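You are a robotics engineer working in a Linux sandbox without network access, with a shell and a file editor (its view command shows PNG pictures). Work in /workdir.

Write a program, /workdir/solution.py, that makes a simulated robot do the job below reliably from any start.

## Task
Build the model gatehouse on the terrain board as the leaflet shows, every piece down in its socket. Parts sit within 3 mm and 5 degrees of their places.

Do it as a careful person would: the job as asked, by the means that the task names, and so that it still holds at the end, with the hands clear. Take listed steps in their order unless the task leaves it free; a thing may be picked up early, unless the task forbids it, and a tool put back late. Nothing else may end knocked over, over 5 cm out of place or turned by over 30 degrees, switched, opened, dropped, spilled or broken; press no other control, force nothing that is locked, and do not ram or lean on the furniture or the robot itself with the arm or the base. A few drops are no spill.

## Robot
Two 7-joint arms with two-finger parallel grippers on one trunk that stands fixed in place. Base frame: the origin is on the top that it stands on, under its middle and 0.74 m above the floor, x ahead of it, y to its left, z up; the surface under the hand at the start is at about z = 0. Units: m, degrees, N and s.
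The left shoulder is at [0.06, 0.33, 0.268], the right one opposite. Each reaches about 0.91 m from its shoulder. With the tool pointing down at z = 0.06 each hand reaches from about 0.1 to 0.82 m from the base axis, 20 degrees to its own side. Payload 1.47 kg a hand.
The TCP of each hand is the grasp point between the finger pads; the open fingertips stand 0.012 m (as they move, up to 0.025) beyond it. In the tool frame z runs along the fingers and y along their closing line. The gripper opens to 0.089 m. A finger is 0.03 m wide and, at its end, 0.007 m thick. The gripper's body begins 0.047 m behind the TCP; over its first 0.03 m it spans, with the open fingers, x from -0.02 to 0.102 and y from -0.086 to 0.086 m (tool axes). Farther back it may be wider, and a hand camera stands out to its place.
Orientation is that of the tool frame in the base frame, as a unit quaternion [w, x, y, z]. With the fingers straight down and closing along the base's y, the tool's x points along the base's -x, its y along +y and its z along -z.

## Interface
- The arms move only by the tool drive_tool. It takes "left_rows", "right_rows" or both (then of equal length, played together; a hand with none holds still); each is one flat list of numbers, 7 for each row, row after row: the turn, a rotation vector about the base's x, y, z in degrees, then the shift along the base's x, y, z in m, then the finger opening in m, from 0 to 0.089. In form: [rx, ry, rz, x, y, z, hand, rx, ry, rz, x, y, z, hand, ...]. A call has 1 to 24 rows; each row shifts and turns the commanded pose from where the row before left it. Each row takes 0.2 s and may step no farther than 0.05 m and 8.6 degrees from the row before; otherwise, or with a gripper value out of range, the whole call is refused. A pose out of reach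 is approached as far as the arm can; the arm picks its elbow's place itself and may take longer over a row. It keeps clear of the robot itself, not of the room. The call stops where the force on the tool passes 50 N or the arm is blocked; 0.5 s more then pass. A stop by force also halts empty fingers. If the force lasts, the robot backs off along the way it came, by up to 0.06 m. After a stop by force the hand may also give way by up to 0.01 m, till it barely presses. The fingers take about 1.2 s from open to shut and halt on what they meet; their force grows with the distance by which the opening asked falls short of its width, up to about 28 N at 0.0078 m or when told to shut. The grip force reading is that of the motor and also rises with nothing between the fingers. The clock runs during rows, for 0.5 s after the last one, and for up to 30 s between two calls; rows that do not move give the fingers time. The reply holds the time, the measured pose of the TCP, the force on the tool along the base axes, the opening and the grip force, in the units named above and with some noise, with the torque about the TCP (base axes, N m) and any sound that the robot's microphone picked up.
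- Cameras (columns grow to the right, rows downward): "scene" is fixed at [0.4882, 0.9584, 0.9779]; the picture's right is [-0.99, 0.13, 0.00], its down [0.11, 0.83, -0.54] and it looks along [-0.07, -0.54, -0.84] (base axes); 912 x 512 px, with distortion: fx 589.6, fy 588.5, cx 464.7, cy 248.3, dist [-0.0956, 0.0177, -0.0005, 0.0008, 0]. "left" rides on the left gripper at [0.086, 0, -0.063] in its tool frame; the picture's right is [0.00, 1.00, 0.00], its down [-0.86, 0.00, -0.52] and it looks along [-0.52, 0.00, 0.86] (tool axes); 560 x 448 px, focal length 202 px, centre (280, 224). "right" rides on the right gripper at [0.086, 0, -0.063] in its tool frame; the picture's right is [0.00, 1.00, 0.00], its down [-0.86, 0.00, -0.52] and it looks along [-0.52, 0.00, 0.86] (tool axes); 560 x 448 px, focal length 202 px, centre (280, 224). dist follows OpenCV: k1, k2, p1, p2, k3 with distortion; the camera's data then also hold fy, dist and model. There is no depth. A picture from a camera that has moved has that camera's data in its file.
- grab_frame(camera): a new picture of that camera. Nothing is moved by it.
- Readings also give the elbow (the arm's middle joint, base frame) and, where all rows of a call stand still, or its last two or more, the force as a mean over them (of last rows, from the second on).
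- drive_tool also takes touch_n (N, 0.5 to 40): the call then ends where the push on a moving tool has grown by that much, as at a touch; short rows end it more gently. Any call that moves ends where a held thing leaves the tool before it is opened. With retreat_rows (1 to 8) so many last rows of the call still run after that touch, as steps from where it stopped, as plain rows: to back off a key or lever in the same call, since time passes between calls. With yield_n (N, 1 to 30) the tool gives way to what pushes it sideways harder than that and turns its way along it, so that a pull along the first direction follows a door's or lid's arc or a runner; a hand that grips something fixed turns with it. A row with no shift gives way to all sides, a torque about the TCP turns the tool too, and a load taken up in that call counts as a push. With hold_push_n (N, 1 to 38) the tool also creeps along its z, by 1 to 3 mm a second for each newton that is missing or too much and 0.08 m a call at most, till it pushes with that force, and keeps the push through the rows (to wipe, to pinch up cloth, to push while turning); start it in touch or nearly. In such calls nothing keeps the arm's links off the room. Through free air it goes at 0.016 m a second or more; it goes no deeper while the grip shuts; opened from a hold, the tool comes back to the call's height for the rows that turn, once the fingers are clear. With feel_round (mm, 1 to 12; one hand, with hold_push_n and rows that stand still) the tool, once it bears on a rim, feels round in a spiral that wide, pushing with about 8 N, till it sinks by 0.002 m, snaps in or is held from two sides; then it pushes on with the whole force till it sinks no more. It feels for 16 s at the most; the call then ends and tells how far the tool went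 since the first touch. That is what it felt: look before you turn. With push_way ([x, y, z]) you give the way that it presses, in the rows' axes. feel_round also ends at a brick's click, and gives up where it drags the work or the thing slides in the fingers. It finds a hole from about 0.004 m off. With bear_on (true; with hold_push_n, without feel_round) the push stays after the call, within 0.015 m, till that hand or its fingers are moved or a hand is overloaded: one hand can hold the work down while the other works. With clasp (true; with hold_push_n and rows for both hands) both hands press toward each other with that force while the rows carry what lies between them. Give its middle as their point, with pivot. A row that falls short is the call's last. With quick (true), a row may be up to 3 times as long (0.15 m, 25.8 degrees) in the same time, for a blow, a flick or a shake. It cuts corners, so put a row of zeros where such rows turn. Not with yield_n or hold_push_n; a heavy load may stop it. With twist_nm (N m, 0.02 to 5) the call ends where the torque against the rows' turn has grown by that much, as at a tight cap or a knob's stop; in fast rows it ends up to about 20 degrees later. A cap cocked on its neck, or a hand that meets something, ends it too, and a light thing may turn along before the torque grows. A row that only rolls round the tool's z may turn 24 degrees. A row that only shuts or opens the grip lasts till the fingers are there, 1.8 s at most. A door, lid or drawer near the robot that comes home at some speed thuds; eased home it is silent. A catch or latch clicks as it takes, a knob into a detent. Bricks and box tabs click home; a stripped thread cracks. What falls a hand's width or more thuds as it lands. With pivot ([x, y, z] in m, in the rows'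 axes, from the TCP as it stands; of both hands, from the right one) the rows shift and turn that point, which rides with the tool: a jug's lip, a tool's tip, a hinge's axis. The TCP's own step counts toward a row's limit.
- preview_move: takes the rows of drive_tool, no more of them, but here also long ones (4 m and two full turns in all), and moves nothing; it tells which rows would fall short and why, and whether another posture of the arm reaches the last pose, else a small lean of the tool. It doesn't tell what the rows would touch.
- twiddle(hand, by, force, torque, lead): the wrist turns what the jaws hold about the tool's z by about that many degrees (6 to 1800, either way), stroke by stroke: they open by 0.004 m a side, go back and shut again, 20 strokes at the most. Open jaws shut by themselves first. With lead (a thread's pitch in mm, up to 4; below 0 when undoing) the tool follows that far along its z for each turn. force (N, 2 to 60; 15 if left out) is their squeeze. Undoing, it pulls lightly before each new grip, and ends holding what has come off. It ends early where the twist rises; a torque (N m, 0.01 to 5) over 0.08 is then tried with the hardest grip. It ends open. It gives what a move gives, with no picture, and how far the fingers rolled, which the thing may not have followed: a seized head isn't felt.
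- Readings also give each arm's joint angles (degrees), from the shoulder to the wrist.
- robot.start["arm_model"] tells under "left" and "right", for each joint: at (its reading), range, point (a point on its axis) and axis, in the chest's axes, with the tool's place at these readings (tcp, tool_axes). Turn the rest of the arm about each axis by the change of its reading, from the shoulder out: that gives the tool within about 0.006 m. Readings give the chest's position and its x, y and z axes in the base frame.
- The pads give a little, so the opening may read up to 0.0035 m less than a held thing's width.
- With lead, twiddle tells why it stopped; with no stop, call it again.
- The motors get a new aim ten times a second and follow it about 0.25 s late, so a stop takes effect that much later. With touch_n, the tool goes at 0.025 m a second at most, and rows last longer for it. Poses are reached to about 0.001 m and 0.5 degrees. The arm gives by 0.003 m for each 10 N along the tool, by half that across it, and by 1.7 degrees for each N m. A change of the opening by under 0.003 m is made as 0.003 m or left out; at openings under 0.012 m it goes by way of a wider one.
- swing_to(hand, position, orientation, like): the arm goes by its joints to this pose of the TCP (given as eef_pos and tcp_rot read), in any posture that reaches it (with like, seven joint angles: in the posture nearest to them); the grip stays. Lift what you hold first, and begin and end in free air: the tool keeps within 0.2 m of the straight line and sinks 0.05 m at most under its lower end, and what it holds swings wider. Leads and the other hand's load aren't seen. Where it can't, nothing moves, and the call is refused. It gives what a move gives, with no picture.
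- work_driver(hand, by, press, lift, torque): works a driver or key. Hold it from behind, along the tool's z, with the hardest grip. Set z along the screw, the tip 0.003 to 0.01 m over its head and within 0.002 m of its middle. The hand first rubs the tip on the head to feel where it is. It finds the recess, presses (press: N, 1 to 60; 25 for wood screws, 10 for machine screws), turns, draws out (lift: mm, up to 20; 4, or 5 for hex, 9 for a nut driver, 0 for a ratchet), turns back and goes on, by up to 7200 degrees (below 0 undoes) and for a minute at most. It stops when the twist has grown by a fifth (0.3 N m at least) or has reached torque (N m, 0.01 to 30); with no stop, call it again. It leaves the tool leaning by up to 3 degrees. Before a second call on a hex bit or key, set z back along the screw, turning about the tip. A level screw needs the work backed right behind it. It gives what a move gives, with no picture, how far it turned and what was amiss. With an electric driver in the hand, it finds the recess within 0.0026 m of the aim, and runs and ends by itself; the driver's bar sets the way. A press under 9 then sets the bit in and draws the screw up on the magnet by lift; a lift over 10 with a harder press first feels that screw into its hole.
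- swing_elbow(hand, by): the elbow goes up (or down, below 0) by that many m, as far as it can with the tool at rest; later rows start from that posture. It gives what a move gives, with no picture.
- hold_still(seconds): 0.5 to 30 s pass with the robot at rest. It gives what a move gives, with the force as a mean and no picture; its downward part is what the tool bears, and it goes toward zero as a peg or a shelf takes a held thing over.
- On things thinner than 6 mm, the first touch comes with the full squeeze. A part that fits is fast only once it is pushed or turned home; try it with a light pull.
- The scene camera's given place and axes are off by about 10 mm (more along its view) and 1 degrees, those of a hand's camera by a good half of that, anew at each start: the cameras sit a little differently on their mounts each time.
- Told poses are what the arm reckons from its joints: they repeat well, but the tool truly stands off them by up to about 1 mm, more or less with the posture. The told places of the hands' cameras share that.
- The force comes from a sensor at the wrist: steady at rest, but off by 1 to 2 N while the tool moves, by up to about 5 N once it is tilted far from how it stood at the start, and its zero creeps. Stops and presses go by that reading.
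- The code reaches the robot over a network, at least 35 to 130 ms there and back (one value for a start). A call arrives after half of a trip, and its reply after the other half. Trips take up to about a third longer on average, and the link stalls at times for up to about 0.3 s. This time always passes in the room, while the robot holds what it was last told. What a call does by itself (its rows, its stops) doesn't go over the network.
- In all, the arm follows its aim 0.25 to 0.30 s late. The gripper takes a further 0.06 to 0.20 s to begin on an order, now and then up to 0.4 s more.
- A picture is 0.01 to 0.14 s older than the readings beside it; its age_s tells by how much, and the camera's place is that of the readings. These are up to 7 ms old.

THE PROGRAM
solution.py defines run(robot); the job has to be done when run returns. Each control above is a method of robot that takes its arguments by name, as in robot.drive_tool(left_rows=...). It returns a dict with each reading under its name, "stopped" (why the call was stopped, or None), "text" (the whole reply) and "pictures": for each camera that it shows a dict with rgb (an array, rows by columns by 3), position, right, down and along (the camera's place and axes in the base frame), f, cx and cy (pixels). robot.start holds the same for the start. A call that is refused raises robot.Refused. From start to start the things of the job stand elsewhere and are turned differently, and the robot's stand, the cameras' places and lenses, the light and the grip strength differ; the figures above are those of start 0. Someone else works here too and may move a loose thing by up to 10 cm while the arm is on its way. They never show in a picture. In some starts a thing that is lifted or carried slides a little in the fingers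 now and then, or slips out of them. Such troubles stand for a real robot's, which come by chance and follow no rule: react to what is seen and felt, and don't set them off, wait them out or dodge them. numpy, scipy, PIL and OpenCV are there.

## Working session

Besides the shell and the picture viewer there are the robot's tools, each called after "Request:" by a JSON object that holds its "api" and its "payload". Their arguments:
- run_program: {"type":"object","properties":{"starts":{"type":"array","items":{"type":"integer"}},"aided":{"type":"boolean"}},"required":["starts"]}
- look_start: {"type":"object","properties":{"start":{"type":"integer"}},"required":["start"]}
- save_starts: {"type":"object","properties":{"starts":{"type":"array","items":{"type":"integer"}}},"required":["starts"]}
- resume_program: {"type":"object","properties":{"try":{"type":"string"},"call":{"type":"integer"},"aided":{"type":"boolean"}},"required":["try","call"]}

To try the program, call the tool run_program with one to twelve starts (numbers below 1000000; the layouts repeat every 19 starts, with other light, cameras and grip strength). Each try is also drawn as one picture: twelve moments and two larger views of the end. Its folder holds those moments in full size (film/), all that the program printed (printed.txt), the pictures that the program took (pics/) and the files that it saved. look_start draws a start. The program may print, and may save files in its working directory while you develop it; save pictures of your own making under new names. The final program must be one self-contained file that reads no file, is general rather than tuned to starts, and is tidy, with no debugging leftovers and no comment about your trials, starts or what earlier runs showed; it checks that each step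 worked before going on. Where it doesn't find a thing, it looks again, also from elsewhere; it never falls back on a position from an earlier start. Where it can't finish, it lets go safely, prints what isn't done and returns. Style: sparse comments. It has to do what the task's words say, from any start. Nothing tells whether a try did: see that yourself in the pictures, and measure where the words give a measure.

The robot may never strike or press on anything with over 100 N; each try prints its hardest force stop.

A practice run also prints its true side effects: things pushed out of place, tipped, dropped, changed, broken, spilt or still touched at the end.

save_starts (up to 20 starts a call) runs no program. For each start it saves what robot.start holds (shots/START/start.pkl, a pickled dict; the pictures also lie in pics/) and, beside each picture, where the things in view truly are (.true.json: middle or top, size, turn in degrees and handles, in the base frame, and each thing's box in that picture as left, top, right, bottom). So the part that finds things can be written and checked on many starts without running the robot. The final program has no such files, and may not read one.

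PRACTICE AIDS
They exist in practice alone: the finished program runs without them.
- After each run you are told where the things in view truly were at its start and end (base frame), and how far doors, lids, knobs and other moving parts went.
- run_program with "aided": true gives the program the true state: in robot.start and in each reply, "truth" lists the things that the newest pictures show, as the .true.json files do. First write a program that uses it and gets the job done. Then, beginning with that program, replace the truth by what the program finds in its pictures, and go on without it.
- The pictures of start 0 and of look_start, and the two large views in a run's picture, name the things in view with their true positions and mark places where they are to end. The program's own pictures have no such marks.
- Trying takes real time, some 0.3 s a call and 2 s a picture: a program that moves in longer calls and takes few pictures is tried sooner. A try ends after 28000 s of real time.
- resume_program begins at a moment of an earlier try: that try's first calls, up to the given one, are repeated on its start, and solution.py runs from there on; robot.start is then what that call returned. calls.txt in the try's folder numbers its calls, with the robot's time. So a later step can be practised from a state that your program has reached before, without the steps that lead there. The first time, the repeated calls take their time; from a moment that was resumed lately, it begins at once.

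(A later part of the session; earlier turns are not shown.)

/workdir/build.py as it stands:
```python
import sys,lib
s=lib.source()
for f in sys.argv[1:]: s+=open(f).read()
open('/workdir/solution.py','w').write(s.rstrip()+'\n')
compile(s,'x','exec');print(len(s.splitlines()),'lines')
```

```bash
cd /workdir && cat src/a_head.py src/b_arm.py src/c_kit.py
```

```text
"""Builds the model gatehouse: looks the table over, then picks, places and checks piece by piece."""
import itertools
from collections import Counter, namedtuple
from contextlib import suppress
from functools import cached_property, lru_cache

import cv2
import numpy as np
from scipy import ndimage
from scipy.optimize import least_squares
from scipy.sparse.csgraph import dijkstra
from scipy.spatial import ConvexHull
from scipy.spatial.distance import cdist
from scipy.spatial.transform import Rotation

HANDS = ('left', 'right')
OTHER = {'left': 'right', 'right': 'left'}
MM = 0.001
DEG = np.pi / 180
UP = np.array([0.0, 0.0, 1.0])
TOOL_DOWN = np.diag([-1.0, 1.0, -1.0])
WIDE_OPEN = 0.089


class Trouble(Exception):
    """A step did not go as planned."""


class Stuck(Exception):
    """The work cannot go on."""


# ---------------------------------------------------------------- geometry

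def rot(axis, angle):
    angle = np.asarray(angle, float)
    i, j = (axis + 1) % 3, (axis + 2) % 3
    R = np.zeros(angle.shape + (3, 3))
    R[..., axis, axis] = 1
    R[..., i, i] = R[..., j, j] = np.cos(angle)
    R[..., j, i] = np.sin(angle)
    R[..., i, j] = -R[..., j, i]
    return R


def pose(p=(0, 0, 0), R=np.eye(3)):
    p, R = np.asarray(p, float), np.asarray(R, float)
    T = np.zeros(np.broadcast_shapes(p.shape[:-1], R.shape[:-2]) + (4, 4))
    T[..., :3, :3], T[..., :3, 3], T[..., 3, 3] = R, p, 1
    return T


def inverse(T):
    return np.linalg.inv(T)


def apply(T, points):
    return points @ T[:3, :3].T + T[:3, 3]


def raised(T, by):
    return pose((0, 0, by)) @ T


def backed(T, by):
    return T @ pose((0, 0, -by))


def twist(step):
    return pose(step[3:], Rotation.from_rotvec(step[:3]).as_matrix())


def turn_between(A, B):
    return Rotation.from_matrix(B[..., :3, :3] @ np.swapaxes(A[..., :3, :3], -1, -2)).as_rotvec()


def apart(A, B):
    return length(A[:3, 3] - B[:3, 3]), length(turn_between(A, B))


def between(A, B, share):
    return pose(A[:3, 3] + share * (B - A)[:3, 3], Rotation.from_rotvec(share * turn_between(A, B)).as_matrix() @ A[:3, :3])


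def level(T):
    """The pose with its tilt taken out."""
    return pose(T[:3, 3], rot(2, np.arctan2(T[1, 0] - T[0, 1], T[0, 0] + T[1, 1])))


def wrap(angle):
    return (angle + np.pi) % (2 * np.pi) - np.pi


def length(v):
    return np.sqrt(np.einsum('...i,...i', v, v))


def unit(v):
    return v / np.maximum(length(v), 1e-12)[..., None]


def grid(xs, ys, z=0.0):
    return np.stack(np.broadcast_arrays(*np.meshgrid(xs, ys, indexing='ij'), z), -1)


def outside(offset, half):
    """Signed distance from a box, given the offset from its middle."""
    out = np.abs(offset) - half
    return length(np.maximum(out, 0)) + np.minimum(out.max(-1), 0)


class Solid:
    """Boxes with rounded edges; a box of no size is a ball. The first axis of frames lists alternatives."""

    def __init__(self, frames, halves, pads=0.0):
        self.frames = frames if frames.ndim == 4 else frames[None]
        count = self.frames.shape[1]
        self.halves, self.pads = np.broadcast_to(halves, (count, 3)), np.broadcast_to(pads, count)

    @classmethod
    def boxes(cls, lo, hi, pad=0.0):
        lo, hi = np.atleast_2d(lo, hi)
        return cls(pose((lo + hi) / 2), np.abs(hi - lo) / 2, pad)

    @classmethod
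    def rounded(cls, rows):
        """From rows of two opposite corners and the radius of the edges, in mm."""
        lo, hi, pad = np.hsplit(np.array(rows) * MM, [3, 6])
        return cls.boxes(lo + pad, hi - pad, pad[:, 0])

    @classmethod
    def rod(cls, a, b, radius):
        return cls(pose(np.linspace(a, b, int(length(np.subtract(a, b)) / radius) + 2)), 0.0, radius)

    @classmethod
    def join(cls, solids):
        count, = np.broadcast_shapes(*(len(s.frames) for s in solids))
        return cls(np.concatenate([np.broadcast_to(s.frames, (count,) + s.frames.shape[1:]) for s in solids], 1),
                   np.vstack([s.halves for s in solids]), np.hstack([s.pads for s in solids]))

    def __add__(self, other):
        return Solid.join([self, other])

    def at(self, T):
        return Solid(T[..., None, :, :] @ self.frames, self.halves, self.pads)

    def grown(self, by):
        return Solid(self.frames, self.halves, self.pads + by)

    def some(self, first):
        return Solid(self.frames[first:first + 200], self.halves, self.pads) if len(self.frames) > 1 else self

    def gap(self, other, enough=0.03):
        """Least distance to the other solid for each alternative, never overrated and capped at enough."""
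        count, = np.broadcast_shapes(len(self.frames), len(other.frames))
        if count > 300:
            return np.hstack([self.some(k).gap(other.some(k), enough) for k in range(0, count, 200)])
        here, there = self.frames[..., :3, 3], other.frames[..., :3, 3]
        square = (here ** 2).sum(-1)[:, :, None] + (there ** 2).sum(-1)[:, None] - 2 * here @ there.swapaxes(1, 2)
        span = (length(self.halves) + self.pads)[:, None] + length(other.halves) + other.pads + enough
        n, i, j = np.nonzero(square < span ** 2)
        A, B = self.frames[n % len(self.frames), i], other.frames[n % len(other.frames), j]
        a, b, pads, way = self.halves[i], other.halves[j], self.pads[i] + other.pads[j], B[:, :3, 3] - A[:, :3, 3]
        in_a, in_b = (np.einsum('nk,nkl->nl', way, F[:, :3, :3]) for F in (A, B))
        gap = np.maximum(outside(in_a, a) - length(b), outside(in_b, b) - length(a))
        k = np.flatnonzero((gap - pads < enough) & a.any(1) & b.any(1))
        R = A[k, :3, :3].swapaxes(1, 2) @ B[k, :3, :3]
        own, theirs = np.broadcast_to(np.eye(3), R.shape), R.swapaxes(1, 2)
        axes = unit(np.hstack([own, theirs, np.cross(own[:, :, None], theirs[:, None]).reshape(-1, 9, 3) + 1e-9]))
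        split = np.abs(axes @ in_a[k, :, None]) - np.abs(axes) @ a[k, :, None] - np.abs(axes @ R) @ b[k, :, None]
        gap[k] = np.maximum(gap[k], split.max(1)[:, 0])
        least = np.full(count, enough)
        np.minimum.at(least, n, gap - pads)
        return least


# ---------------------------------------------------------------- the robot's body

SHOULDER = {'left': np.array([0.06, 0.33, 0.268]), 'right': np.array([0.06, -0.33, 0.268])}
JOINT_SIGN = {'left': np.array([-1, 1, -1, 1, -1, 1, -1]), 'right': np.ones(7)}
LIMITS = np.radians([[-172, -113, -172, 35, -172, -92, -172], [172, 115, 172, 176, 172, 175, 172]])
UPPER = np.array([0.0525, 0, 0.293])
FORE = np.array([-0.0775, 0, 0.3425])
WRIST = np.array([-0.076, 0, 0.247])
CAMERA = np.array([0.086, 0, -0.063])
OWN_BERTH, OTHER_BERTH = 0.01, 0.035

# Rods of the left arm, link by link: two ends and a radius in mm. The right arm mirrors them.
RODS = [[((0, 0, 0), (0, -50, 0), 53)],
        [((0, -80, 0), (0, -80, 110), 46), ((0, -40, 110), (0, 0, 110), 50), ((0, 0, 150), (0, 0, 190), 47)],
        [((10, 0, 220), (52, 0, 293), 48)],
        [((0, 35, 0), (0, 70, 0), 46), ((-25, 70, 25), (-77, 70, 70), 43), ((-77, 35, 70), (-77, 0, 70), 45),
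         ((-77, 0, 110), (-77, 0, 160), 43)],
        [((0, 0, -160), (0, 70, -90), 30), ((0, 70, -60), (0, 60, 0), 33)],
        [((0, 35, 0), (0, 0, 0), 42), ((-38, 0, 0), (-76, 0, 0), 43), ((-76, 0, 40), (-76, 0, 70), 41)]]
LINKS = {hand: [Solid.join([Solid.rod(np.multiply(a, flip) * MM, np.multiply(b, flip) * MM, r * MM) for a, b, r in link])
                for link in RODS] for hand, flip in zip(HANDS, ((1, 1, 1), (1, -1, 1)))}
STANDS = {hand: (Solid.rod((0, 0, -0.24), (0, 0, -0.04), 0.051)
                 + Solid.rounded([(-100, -25, -268, 0, 25, -200, 0)])
                 + Solid.rod((0, 0, -0.275), (0, 0, -0.27), 0.064)).at(pose(SHOULDER[hand])) for hand in HANDS}
COLUMNS = Solid.join(STANDS.values()).grown(OWN_BERTH)
MAST = (Solid.rod((0, 0, 0), (0, 0, 0.01), 0.055) + Solid.rod((0, 0, 0.05), (-0.18, 0, 0.9), 0.03)
        + Solid.rounded([(-115, -25, 60, 65, 25, 110, 0), (-250, -100, 820, -30, 100, 1000, 0)]))
PALM = Solid.rounded([(-22, -52, -80, 28, 52, -46, 5), (-29, -51, -120, 33, 51, -62, 15), (-35, -50, -165, 37, 50, -68, 24),
                      (-39, -46, -200, 39, 46, -88, 37), (-12, -54, -174, 12, 54, -148, 4), (-56, -16, -118, -30, 16, -82, 0)])
CAMERA_BODY = Solid.rounded([(70, -15, -100, 112, 15, -56, 3), (30, -9, -130, 90, 9, -88, 3)])
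FINGER = Solid.rounded([(-15, 0, -9, 15, 7, 0, 0), (-15, 0, -45, 15, 14, -9, 0), (-13, 0, -78, 13, 28, -40, 0),
                        (-9, 20, -95, 9, 50, -52, 0)])


def tip_reach(opening):
    return np.sqrt(0.05 ** 2 - (opening / 2 - 0.0105) ** 2) - 0.0248


def fingers(opening):
    one = FINGER.at(pose(np.stack([0 * opening, opening / 2, tip_reach(opening)], -1)))
    return one + one.at(pose(R=rot(2, np.pi)))


def gripper(opening):
    return Solid.join([PALM, CAMERA_BODY, fingers(opening)])


def outward(hand, tool):
    return unit((tool[..., :3, 3] - SHOULDER[hand]) * [1, 1, 0])


def link_frames(hand, q):
    offsets = (SHOULDER[hand], (0, 0, 0), (0, 0, 0), UPPER, FORE, (0, 0, 0), WRIST)
    frames, T = [], np.eye(4)
    for i, offset in enumerate(offsets):
        T = T @ pose(offset, rot(1 if i % 2 else 2, q[..., i] + (np.pi if i == 6 else 0)))
        frames.append(T)
    return frames


def link_solids(hand, frames):
    return [link.at(T) for link, T in zip(LINKS[hand], frames)]


def postures(hand, T):
    """Joint solutions for a tool pose, swept over the last joint."""
    R, reach = T[:3, :3], T[:3, 3] - SHOULDER[hand]
    side = R.T @ np.cross(UP, reach)
    q7 = np.tile(wrap(np.arctan2(side[0], side[1]) + np.arange(0, 360, 5) * DEG), 2)
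    branch = np.repeat([1, -1], len(q7) // 2)
    R6 = R @ rot(2, -q7 - np.pi)
    wrist = reach - R6 @ WRIST
    a, b = length(UPPER), length(FORE)
    bend = ((wrist ** 2).sum(1) - a * a - b * b) / (2 * a * b)
    q4 = np.arccos(np.clip(bend, -1, 1)) + np.arctan2(UPPER[0], UPPER[2]) - np.arctan2(FORE[0], FORE[2])
    local, wrist, y6 = unit(FORE + rot(1, -q4) @ UPPER), unit(wrist), R6[..., 1]
    along = (wrist * y6).sum(1)
    u = unit(y6 - along[:, None] * wrist)
    lean = -local[:, 2] * along / (local[:, 0] * np.sqrt(np.maximum(1 - along ** 2, 0)) + 1e-12)
    across = branch * np.sqrt(np.maximum(1 - lean ** 2, 0))
    z4 = local[:, 2:] * wrist + local[:, :1] * (lean[:, None] * u + across[:, None] * np.cross(wrist, u))
    x4 = unit(wrist - local[:, 2:] * z4) * np.sign(local[:, :1])
    R4 = np.stack([x4, np.cross(z4, x4), z4], -1)
    R3, Rw = R4 @ rot(1, -q4), R4.swapaxes(1, 2) @ R6
    q = np.stack([np.arctan2(R3[:, 1, 2], R3[:, 0, 2]), np.arccos(np.clip(R3[:, 2, 2], -1, 1)),
                  np.arctan2(R3[:, 2, 1], -R3[:, 2, 0]), q4, np.arctan2(-Rw[:, 0, 1], Rw[:, 1, 1]),
                  np.arctan2(-Rw[:, 2, 0], Rw[:, 2, 2]), q7], 1)[(np.abs(bend) < 1) & (np.abs(lean) <= 1)]
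    q = np.vstack([q, wrap(q * [1, -1, 1, 1, 1, 1, 1] + [np.pi, 0, np.pi, 0, 0, 0, 0])])
    return q[within_limits(q)]


def within_limits(q):
    return ((q > LIMITS[0]) & (q < LIMITS[1])).all(-1)


def follow(hand, q, T):
    """Where the postures q end up when the tool is led to T, and which of them get there."""
    for _ in range(7):
        frames = link_frames(hand, q)
        tool = frames[-1]
        miss = np.hstack([T[..., :3, 3] - tool[:, :3, 3], turn_between(tool, T)])
        arrived = length(miss) < 0.5 * MM
        if arrived.all():
            break
        axes = np.stack([F[:, :3, 1 if i % 2 else 2] for i, F in enumerate(frames)], 1)
        levers = np.stack([tool[:, :3, 3] - F[:, :3, 3] for F in frames], 1)
        J = np.concatenate([np.cross(axes, levers), axes], 2)
        step = (J @ np.linalg.solve(J.swapaxes(1, 2) @ J + 1e-5 * np.eye(6), miss[..., None]))[..., 0]
        q = q + step / np.maximum(np.abs(step).max(1, keepdims=True) / 0.3, 1)
    return q, arrived & within_limits(q)


def strain(q):
    """Zero for an arm with its elbow up and all joints well within their range."""
    room = np.minimum(q - LIMITS[0], LIMITS[1] - q) / (18 * DEG)
    return (0.6 * q[..., 2] ** 2 + 0.6 * q[..., 4] ** 2 + (np.maximum(1 - room, 0) ** 2).sum(-1)
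            + 0.5 * np.maximum(1 - np.abs(q[..., 5]) / (20 * DEG), 0))


def arm_gap(hand, frames, tool, world):
    """Clearance of the links from the world, and of the forearm and the tool from the arm's own root."""
    links = link_solids(hand, frames)
    root = Solid.join([STANDS[hand]] + links[:2])
    return np.minimum(Solid.join(links).gap(world), Solid.join(links[4:] + [tool]).gap(root, 0.03 + OWN_BERTH) - OWN_BERTH)


# ---------------------------------------------------------------- the kit (sizes in mm)

def box(sx, sy, z0, z1, colour, x=0, y=0):
    return [(x - sx / 2, y - sy / 2, z0, x + sx / 2, y + sy / 2, z1, colour)]


def foot(sx, sy, top, colour, x=0, chamfer=1.2):
    return box(sx - 2 * chamfer, sy - 2 * chamfer, 0, chamfer, colour, x) + box(sx, sy, chamfer, top, colour, x)


def pierced(boxes, holes):
    """The boxes with upright holes (width, depth, x, y) cut through them."""
    for sx, sy, x, y in holes:
        rest = []
        for x0, y0, z0, x1, y1, z1, colour in boxes:
            a, b = np.clip([x - sx / 2, x + sx / 2], x0, x1)
            c, d = np.clip([y - sy / 2, y + sy / 2], y0, y1)
            around = [(x0, y0, a, y1), (b, y0, x1, y1), (a, y0, b, c), (a, d, b, y1)]
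            rest += [(p, q, z0, r, s, z1, colour) for p, q, r, s in (around if a < b and c < d else [(x0, y0, x1, y1)])
                     if p < r and q < s]
        boxes = rest
    return boxes


class Shape:
    """A thing made of boxes that stands on z = 0 and looks the same in so many turns about z."""

    def __init__(self, name, solid, paint=(), turns=2):
        self.name = name
        self.turns = pose(R=rot(2, np.arange(turns) * 2 * np.pi / turns))
        boxes = list(solid) + list(paint)
        self.lo, self.hi = (np.array([b[k:k + 3] for b in boxes], float) * MM for k in (0, 3))
        self.colours = np.array([list(COLOURS).index(b[6]) for b in boxes])
        self.body_colours = np.unique(self.colours[:len(solid)])
        lo, hi = self.lo[:len(solid)], self.hi[:len(solid)]
        self.solid, self.bounds = Solid.boxes(lo, hi), Solid.boxes(lo.min(0), hi.max(0))
        self.size, self.middle = hi.max(0) - lo.min(0), (lo.min(0) + hi.max(0)) / 2
        self.radius = length(self.size) / 2
        self.corners = np.array([c for ends in zip(lo, hi) for c in itertools.product(*zip(*ends))])
        share = (hi - lo).prod(1) / (hi - lo).prod(1).sum()
        self.balance = share @ (lo + hi) / 2
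        random = np.random.default_rng(0)
        k = random.choice(len(lo), 200 if self.radius > 0.1 else 60, p=share)
        self.inner = lo[k] + (hi - lo)[k] * random.uniform(0.07, 0.93, (len(k), 3))

    @cached_property
    def edges(self):
        """Points along the outer edges, shuffled, and the edges' directions there."""
        points, axes, eye = [], [], np.eye(3)
        for (lo, hi), axis in itertools.product(zip(self.lo, self.hi), range(3)):
            count = round((hi - lo)[axis] / max(2 * MM, self.radius / 50))
            spans = list(zip(lo, hi))
            spans[axis] = lo[axis] + (np.arange(count) + 0.5) / max(count, 1) * (hi - lo)[axis]
            points += itertools.product(*spans)
            axes += [axis] * (4 * count)
        points, axes = np.array(points), np.array(axes)
        beside = [points + (a * eye[axes - 1] + b * eye[axes - 2]) * 0.04 * MM for a in (-1, 1) for b in (-1, 1)]
        filled = sum(((p[:, None] >= self.lo) & (p[:, None] <= self.hi)).all(2).any(1) for p in beside)
        sharp = np.random.default_rng(0).permutation(np.flatnonzero(filled == 1))
        return points[sharp], eye[axes[sharp]]

    @cached_property
    def rests(self):
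        """The ways it can lie steadily on a flat top, upright first, each with its middle over the origin."""
        faces, downs = ConvexHull(self.corners).equations, []
        heights = -faces @ np.r_[self.balance, 1]
        for k in np.argsort(heights - (faces[:, 2] < -0.999)):
            down = faces[k, :3]
            ring = self.balance + heights[k] * (down + 0.11 * np.cross(down, np.vstack([np.eye(3), -np.eye(3)])))
            steady = (ring @ faces[:, :3].T + faces[:, 3]).max() < 1e-6
            if steady and all((self.turns[:, :3, :3] @ down @ other).max() < np.cos(12 * DEG) for other in downs):
                downs.append(down)
        tips = [pose(R=Rotation.align_vectors([-UP], [down])[0].as_matrix()) for down in downs]
        return [pose((*-apply(T, self.middle)[:2], -apply(T, self.corners)[:, 2].min())) @ T for T in tips]

    def cast(self, origin, rays):
        """How far along each ray it is first hit, and on which box."""
        scale = (1 / np.where(np.abs(rays) < 1e-9, 1e-9, rays)).T.astype(np.float32)
        a, b = (scale[:, :, None] * (ends - origin).T[:, None].astype(np.float32) for ends in (self.lo, self.hi))
        enter, leave = np.minimum(a, b).max(0), np.maximum(a, b).min(0)
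        enter[(enter > leave) | (enter < 0)] = np.inf
        return enter.min(1), enter.argmin(1)


class Thing:
    def __init__(self, shape, T):
        self.shape, self.T = shape, T

    @property
    def middle(self):
        return apply(self.T, self.shape.middle)

    @property
    def bounds(self):
        return self.shape.bounds.at(self.T)

    def off(self, T):
        """Distance and angle from a pose, whichever way round it stands."""
        return min((apart(self.T, T @ turn) for turn in self.shape.turns), key=lambda off: off[1])

    def astray(self, seat):
        """Whether it is well off its seat, or shifted and lifted enough to hang on the socket's rim."""
        lift = (apply(self.T, self.shape.corners) - apply(seat, self.shape.corners))[:, 2].max()
        hangs = length((self.T - seat)[:2, 3]) > 1.6 * MM and lift > 2.5 * MM
        return hangs or np.greater(self.off(seat), (2.8 * MM, 4 * DEG)).any()


def storey(colour, top, windows):
    solid = (foot(40, 40, 7, colour) + box(52, 52, 7, top - 7, colour)
             + pierced(box(52, 52, top - 7, top, colour), [(41.2, 41.2, 0, 0)]))
    paint = [b for at, wide, z0, z1 in windows
             for b in box(wide, 52.3, z0, z1, 'black', x=at) + box(52.3, wide, z0, z1, 'black', y=at)]
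    return Shape(f'{colour} storey', solid, paint, turns=4)


# Brightness, redness and yellowness (logarithms, against the table top), each with its spread.
COLOURS = {'wood': ((-0.05, 0, 0), (0.3, 0.05, 0.09)), 'beige': ((-0.28, 0.015, 0.02), (0.37, 0.045, 0.08)),
           'grey': ((-0.52, -0.14, -0.3), (0.4, 0.04, 0.07)), 'red': ((-0.85, 0.62, -0.14), (0.4, 0.13, 0.11)),
           'brown': ((-0.9, 0.17, 0.02), (0.36, 0.055, 0.14)), 'tan': ((-0.68, 0.14, 0.06), (0.36, 0.05, 0.11)),
           'yellow': ((-0.45, 0.08, 0.58), (0.4, 0.08, 0.22)), 'blue': ((-0.45, -0.44, -0.53), (0.4, 0.16, 0.16)),
           'black': ((-1.28, -0.06, -0.18), (0.4, 0.08, 0.14)), 'green': ((-0.48, -0.35, 0.18), (0.4, 0.1, 0.2)),
           'sand': ((-0.22, -0.01, -0.06), (0.32, 0.05, 0.09)), 'white': ((0.05, -0.16, -0.29), (0.35, 0.06, 0.09))}

GREY = storey('grey', 57, [(0, 3, 18, 41)])
BEIGE = storey('beige', 47, [(-10, 6.5, 17.5, 33), (10, 6.5, 17.5, 33)])
BATTLEMENT = Shape('battlement', foot(40, 40, 7, 'grey') + box(57, 57, 7, 9, 'grey')
                   + pierced(box(57, 57, 9, 20, 'grey'), [(15.2, 15.2, 0, 0)])
                   + pierced(box(57, 57, 20, 29, 'grey'), [(47, 47, 0, 0), (10.5, 57, -11.25, 0), (10.5, 57, 11.25, 0),
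                                                           (57, 10.5, 0, -11.25), (57, 10.5, 0, 11.25)]), turns=4)
ROOF = Shape('roof', foot(40, 40, 7, 'red') + box(57, 57, 7, 18, 'red')
             + [b for i in range(8) for b in box(51.5 - 6.3 * i, 51.5 - 6.3 * i, 18 + 5 * i, 23 + 5 * i, 'red')], turns=4)
WALL = Shape('curtain wall', foot(16, 74, 46, 'grey')
             + [b for y in (-31.5, -10.5, 10.5, 31.5) for b in box(16, 11, 46, 54, 'grey', y=y)])
ARCH = Shape('gate arch', pierced(box(78, 22, 47, 69, 'beige'), [(41.2, 5.2, 0, 0)])
             + [b for s in (-1, 1) for b in box(22.8, 22, 7, 47, 'beige', x=27.6 * s) + foot(14, 16, 7, 'beige', x=30 * s)])
PORTCULLIS = Shape('portcullis', box(40, 4, 67, 80, 'black')
                   + [b for i in range(5) for b in box(2.7, 4, 0, 67, 'black', x=9.25 * (i - 2))]
                   + [b for i in range(6) for b in box(39.7, 4, 4.9 + 11.1 * i, 7.3 + 11.1 * i, 'black')])
BANNER = Shape('banner', foot(14, 14, 14, 'brown') + box(3.5, 3.5, 14, 78, 'brown') + box(26, 5, 38, 70, 'yellow')
               + box(29.5, 5, 70, 73, 'brown'), box(7.5, 5.3, 38, 70, 'blue'))
CHEST = Shape('chest', foot(34, 22, 22, 'brown', chamfer=2) + box(32.4, 20, 22, 27.3, 'brown'),
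              [b for x in (-11, 0, 11) for b in box(2.5, 22.3, 9, 22, 'yellow', x=x) + box(2.5, 20.3, 22, 27.6, 'yellow', x=x)])
BRIDGE = Shape('bridge', foot(40, 64, 5.7, 'brown') + [b for x in (-18, 18) for b in box(4, 64, 5.7, 17, 'brown', x=x)])
BLOCK = Shape('slotted block', box(60, 40, 0, 4, 'tan') + pierced(box(60, 40, 4, 24, 'tan'), [(42, 5, 0, 0)]))
IN_BLOCK = pose((0, 0, 4 * MM))
LEAFLET = Shape('leaflet', box(420, 1, 0, 292, 'white'), turns=1)
LEAFLET_LEAN = pose((0, -0.0965, 0), rot(0, -25 * DEG))
LEAFLET_STAND = Solid.rounded([(-210, 0, 0, 210, 100, 265, 0)]).at(inverse(LEAFLET_LEAN))

BOARD_TOP = 22
SOCKETS = [(35.2, 23.2, 0, 65), (41.2, 65.2, 0, -62)] + [
    socket for s in (-1, 1) for socket in ((17.2, 75.2, 68 * s, 58), (41.2, 41.2, 68 * s, -10), (15.2, 17.2, 30 * s, -10))]
BOARD = Shape('board', box(254, 214, 0, 14, 'black') + pierced(box(250, 210, 14, BOARD_TOP, 'green'), SOCKETS),
              box(41.2, 65.2, 14, 18, 'blue', y=-62)
              + pierced(box(250, 34, 22, 22.1, 'blue', y=-63) + box(100, 96.5, 22, 22.1, 'sand', y=48.25)
                        + box(36, 105, 22, 22.1, 'sand', y=-52.5), SOCKETS), turns=1)

# The leaflet's steps: each piece, its place on the board (seen from the moat) and how deep it goes in.
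Step = namedtuple('Step', 'shape place depth')
STEPS = [Step(shape, pose(np.array(place) * MM), depth * MM) for shape, place, depth in [
    (CHEST, (0, 65, 14), 8), (WALL, (-68, 58, 14), 8), (WALL, (68, 58, 14), 8),
    (ARCH, (0, -10, 15), 7), (PORTCULLIS, (0, -10, 22), 62),
    (GREY, (-68, -10, 15), 7), (GREY, (68, -10, 15), 7), (BEIGE, (-68, -10, 65), 7), (BEIGE, (68, -10, 65), 7),
    (BATTLEMENT, (-68, -10, 105), 7), (BEIGE, (68, -10, 105), 7),
    (BANNER, (-68, -10, 114), 11), (ROOF, (68, -10, 145), 7), (BRIDGE, (0, -62, 18), 4)]]
```

```bash
cd /workdir && export OMP_NUM_THREADS=1 && python3 build.py && cat exp_head.py exp_cfg.py exp_go.py callof.py tail_dbg.py; ls runs | tail -8
```

```text
2066 lines

def resume_builder(robot, rundir, shot):
    import sys; sys.path.insert(0, '/workdir')
    L = pickle.load(open(f'/workdir/runs/{rundir}/log.pkl', 'rb')); s = L['shots'][shot]
    shapes = {x.name: x for x in [st.shape for st in STEPS] + [BLOCK]}
    class Fake: start = dict(robot.start, pictures={x['name']: dict(x['picture'], rgb=cv2.imdecode(x['picture']['rgb'], 1) if x['picture']['rgb'].ndim < 3 else x['picture']['rgb']) for x in L['shots'][:2]})
    b = Builder(Fake); t, a, w = b.table, b.arms, s['world']; a.robot = robot; t.views.clear()
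    for h in HANDS:
        a.cameras[h].fix = L['fix'][h]; a.cameras[h].slack = MM
        a.held[h] = s['held'][h] and Thing(shapes[s['held'][h][0]], s['held'][h][1].copy())
        a.asked[h] = 0.0 if a.held[h] else float(a.opening(h))
        if a.held[h]: a.grasped = float(a.opening(h))
    t.board = Thing(BOARD, w['board']); t.loose = [Thing(shapes[n], T) for n, T in w['loose']]; t.placed = {k: Thing(STEPS[k].shape, T) for k, T in w['placed'].items()}
    t.leaflet = Thing(LEAFLET, L['leaflet']); t.rests = L['rests']; t.unseen_height = LOOSE_HEIGHT; t.active = s['name']
    global find_top
    old = find_top; find_top = lambda *a: (L['top'], L['half']); t.find_walls(.005); find_top = old
    return b

CASES=[('019_start4',67)]
def PREP(b):
    b.table.placed.pop(4);b.table.lost.append(Thing(PORTCULLIS,raised(b.seat(4),.09)));b.checked=False
    del STEPS[5:]
def run(robot):
    def miss(case):
        s = pickle.load(open(f'/workdir/runs/{case[0]}/log.pkl', 'rb'))['shots'][case[1]]['state']
        return sum(length(np.subtract(s[h + '_eef_pos'], robot.start[h + '_eef_pos'])) for h in HANDS)
    case = min(CASES, key=miss); print(case)
    b = resume_builder(robot, *case); b.table.survey = lambda: None
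    t0 = time.time()
    try:
        PREP(b); b.build(); b.finish()
    except Exception: print(traceback.format_exc()[-600:])
    finish(b, t0)
import sys,pickle
run,shot=sys.argv[1],int(sys.argv[2])
L=pickle.load(open(f'runs/{run}/log.pkl','rb'));t=L['shots'][shot]['state']['time_s']
lines=[l.split() for l in open(f'runs/{run}/calls.txt')]
print(t,L['shots'][shot]['name'],[' '.join(l) for l in lines if len(l)>1 and abs(float(l[1])-t)<2.5])

# ---- development harness
import pickle, time, traceback
LOG = {'shots': [], 'notes': []}
LINES = []
def note(*a):
    LINES.append(' '.join(str(x) for x in a))
def mm(v): return np.round(np.asarray(v) * 1000, 1).tolist()
def dg(v): return np.round(np.degrees(v), 1).tolist()
_view, _call, _drive = Arms.view, Arms.call, Arms.drive
BUILDER = [None]
def snapshot():
    b = BUILDER[0]
    if not b: return None
    t = b.table
    return dict(board=t.board and t.board.T, leaflet=t.leaflet and t.leaflet.T, loose=[(x.shape.name, x.T) for x in t.loose], placed={k: x.T for k, x in t.placed.items()})
def _logged_view(self, name, picture=None):
    truth = self.state.get('truth')
    if picture is None:
        reply = self.robot.grab_frame(camera=name); picture = reply['pictures'][name]; truth = reply.get('truth')
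    view = _view(self, name, picture)
    view.number = len(LOG['shots'])
    note('  picture', view.number, name)
    LOG['shots'].append(dict(name=name, picture=dict(picture, rgb=cv2.imencode('.png', picture['rgb'], [cv2.IMWRITE_PNG_COMPRESSION, 1])[1]), truth=truth, fix=self.cameras[name].fix.copy(), world=snapshot(),
                             held={h: t and (t.shape.name, t.T) for h, t in self.held.items()},
                             state={k: v for k, v in self.state.items() if k not in ('pictures', 'arm_model', 'truth')}))
    return view
Arms.view = _logged_view
CALLS = [0]
def _logged_call(self, control, **a):
    CALLS[0] += 1
    try:
        return _call(self, control, **a)
    except Trouble as e:
        note('  !call', control, e, *([a['hand'], 'from', np.degrees(self.joints(a['hand'])).round().tolist(), 'to', (np.array(a['like']) * JOINT_SIGN[a['hand']]).round().tolist(), 'other', np.degrees(self.joints(OTHER[a['hand']])).round().tolist()] if control == 'swing_to' else [])); raise
    finally:
        why = self.state['stopped']
        if why and (control == 'swing_to' or 'as much as was asked' not in why): note('  STOPPED', control, sorted(a), why)
        for h in HANDS:
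            if length(self.force(h)) > 12: note('  FORCE', h, control, sorted(a), self.force(h).round(1).tolist())
Arms.call = _logged_call
def _logged_drive(self, hand, *a, **k):
    before = self.tool(hand); goal = a[-1]
    stopped = _drive(self, hand, *a, **k)
    T = self.tool(hand)
    note('  drive', mm(goal[:3, 3] - before[:3, 3]), 'miss', mm(T[:3, 3] - goal[:3, 3]), dg(turn_between(goal, T)), 'F', self.force(hand).round(1).tolist(), 'w', mm(self.opening(hand)), 'TOUCH' if 'as much as was asked' in stopped else stopped[:70])
    return stopped
Arms.drive = _logged_drive
def spy(cls, name, tell):
    old = getattr(cls, name)
    def new(self, *a, **k):
        try:
            out = old(self, *a, **k)
        except Exception as e:
            note('!', name, type(e).__name__, e); raise
        try:
            text = tell(self, out, *a)
        except Exception as e:
            text = f'{name} spy {e!r}'
        if text: note(text)
        return out
    setattr(cls, name, new)
def _plan(b, out, n, pieces):
    m = out[0]
    if not m: return f'STEP {n} no move'
    g = m.source.grasps.tools[m.take]
    return f'STEP {n} {STEPS[n].shape.name} t={b.arms.state["time_s"]:.0f} {m.hand} cost {m.cost:.1f} at {m.source.piece.middle.round(2).tolist()} grasp {mm(g[:3,3])} z {g[:3,2].round(2).tolist()} final {out[1]}'
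spy(Builder, 'plan', _plan)
_see_held = Builder.see_held
def _logged_held(b, view):
    hand = b.move.hand
    before = b.arms.held[hand].T.copy(); fit = _see_held(b, view); LOG['shots'][view.number]['held_fit'] = fit.T; D = inverse(view.tool) @ fit.T @ inverse(before)
    tr = [t for t in LOG['shots'][view.number]['truth'] or [] if length(np.array(t['centre']) - fit.middle) < .03]
    note('  held', 'kept' if np.allclose(before, b.arms.held[hand].T) else 'SLID', mm(D[:3, 3]), dg(turn_between(np.eye(4), D)), 'ev', np.round(evidence(fit, [view]), 2).tolist(),
         *(['true-fit', mm((np.array(tr[0]['centre']) - fit.middle) @ view.tool[:3, :3]), 'zspan', mm(np.ptp(tr[0]['foot_top_z']) - fit.shape.size[2])] if tr else []))
    return fit
Builder.see_held = _logged_held
_sees = Table.sees
def _logged_sees(t, thing, view, *a):
    before = thing.T.copy(); ok = _sees(t, thing, view, *a)
    worth = merit(thing, [view], t.things([thing]))
    if not ok or worth < .5 or not a or a[0] > .3: note('  sees', thing.shape.name, ok, mm(thing.T[:3, 3] - before[:3, 3]), dg(turn_between(before, thing.T)[2]), round(worth, 2))
    return ok
Table.sees = _logged_sees
_see_model = Table.see_model
def _logged_model(t, view, point, others=()):
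    before = t.board.T.copy(); rest = _see_model(t, view, point, others); D = t.board.T @ inverse(before)
    note('  model moved', mm(apply(D, point) - point), dg(turn_between(np.eye(4), D)[2]), 'rest', mm(apply(rest, point) - point), dg(turn_between(np.eye(4), rest)), 'ev', round(evidence(Thing(BOARD, rest @ t.board.T), [view], t.things([t.board]) + list(others))[0], 2))
    return rest
Table.see_model = _logged_model
spy(Builder, 'seated', lambda b, out, n, p, views: f'  seated {n} {out} views {len(views)} merit {merit(p, views, b.table.things([p])):.2f}')
spy(Arms, 'feel_round', lambda a, out, hand: f'  FEEL {a.force(hand).round(1).tolist()} {a.state["stopped"]}')
spy(Builder, 'take_rim_height', lambda b, out, lower: f'  RIM lower {mm(lower)}')
for name in ('take', 'place', 'set_down', 'put_aside', 'inspect', 'slide'):
    spy(Builder, name, lambda b, out, *a, name=name: f'  done {name}' if name not in ('take', 'place') else None)
spy(Table, 'take_stock', lambda t, out: f'stock {len(t.loose)} unknown {[(s.frames[0,0,:2,3].round(2).tolist(), (s.halves[0,:2]*2).round(2).tolist()) for s in t.unknown]}')
spy(Table, 'seek', lambda t, out, lost, h, radii: f'  FOUND {out.shape.name} {out.middle.round(3).tolist()} up {out.T[2,:3].round(2).tolist()}' if out else f'  NOTFOUND {lost.shape.name} {radii[-1]}')
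spy(Builder, 'in_slot', lambda b, out, n: f'  INSLOT {bool(out)}')
spy(Table, 'study', lambda t, out, guess, views: f'  study {guess.shape.name} {guess.middle.round(3).tolist()} -> {out[0]:.2f} {out[1] and out[1].middle.round(3).tolist()} cpu {time.process_time():.0f}')
spy(Table, 'look', lambda t, out, *a: None if out else f'  no look at {a[0].round(2).tolist()}')
def finish(b, t0):
    t = b.table
    LOG.update(board=t.board and t.board.T, leaflet=t.leaflet and t.leaflet.T, fix={k: c.fix for k, c in b.arms.cameras.items()}, top=t.top, half=t.half_sides, rests=t.rests, world=snapshot())
    print('rim hits', sum('RIM' in l for l in LINES), 'feels', sum('FEEL' in l for l in LINES), 'slides', sum('SLID' in l for l in LINES), 'placed', len(t.placed), 'views', len(LOG['shots']), 'calls', CALLS[0], 'time', b.arms.state['time_s'], 'real', round(time.time() - t0), 'cpu', round(time.process_time()), 'MB', __import__('resource').getrusage(0).ru_maxrss // 1000)
    pickle.dump(LOG, open('log.pkl', 'wb')); open('notes.txt', 'w').write('\n'.join(LINES) + '\n')
_init = Builder.__init__
def _kept_init(b, robot):
    _init(b, robot); BUILDER[0] = b
Builder.__init__ = _kept_init
_run = run
def run(robot):
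    t0 = time.time()
    try:
        _run(robot)
    except Exception:
        print(traceback.format_exc()[-600:])
    finish(BUILDER[0], t0)
037_start4004
037_start5005
038_start10010
038_start6006
038_start7007
038_start8008
038_start9009
039_start9009
```

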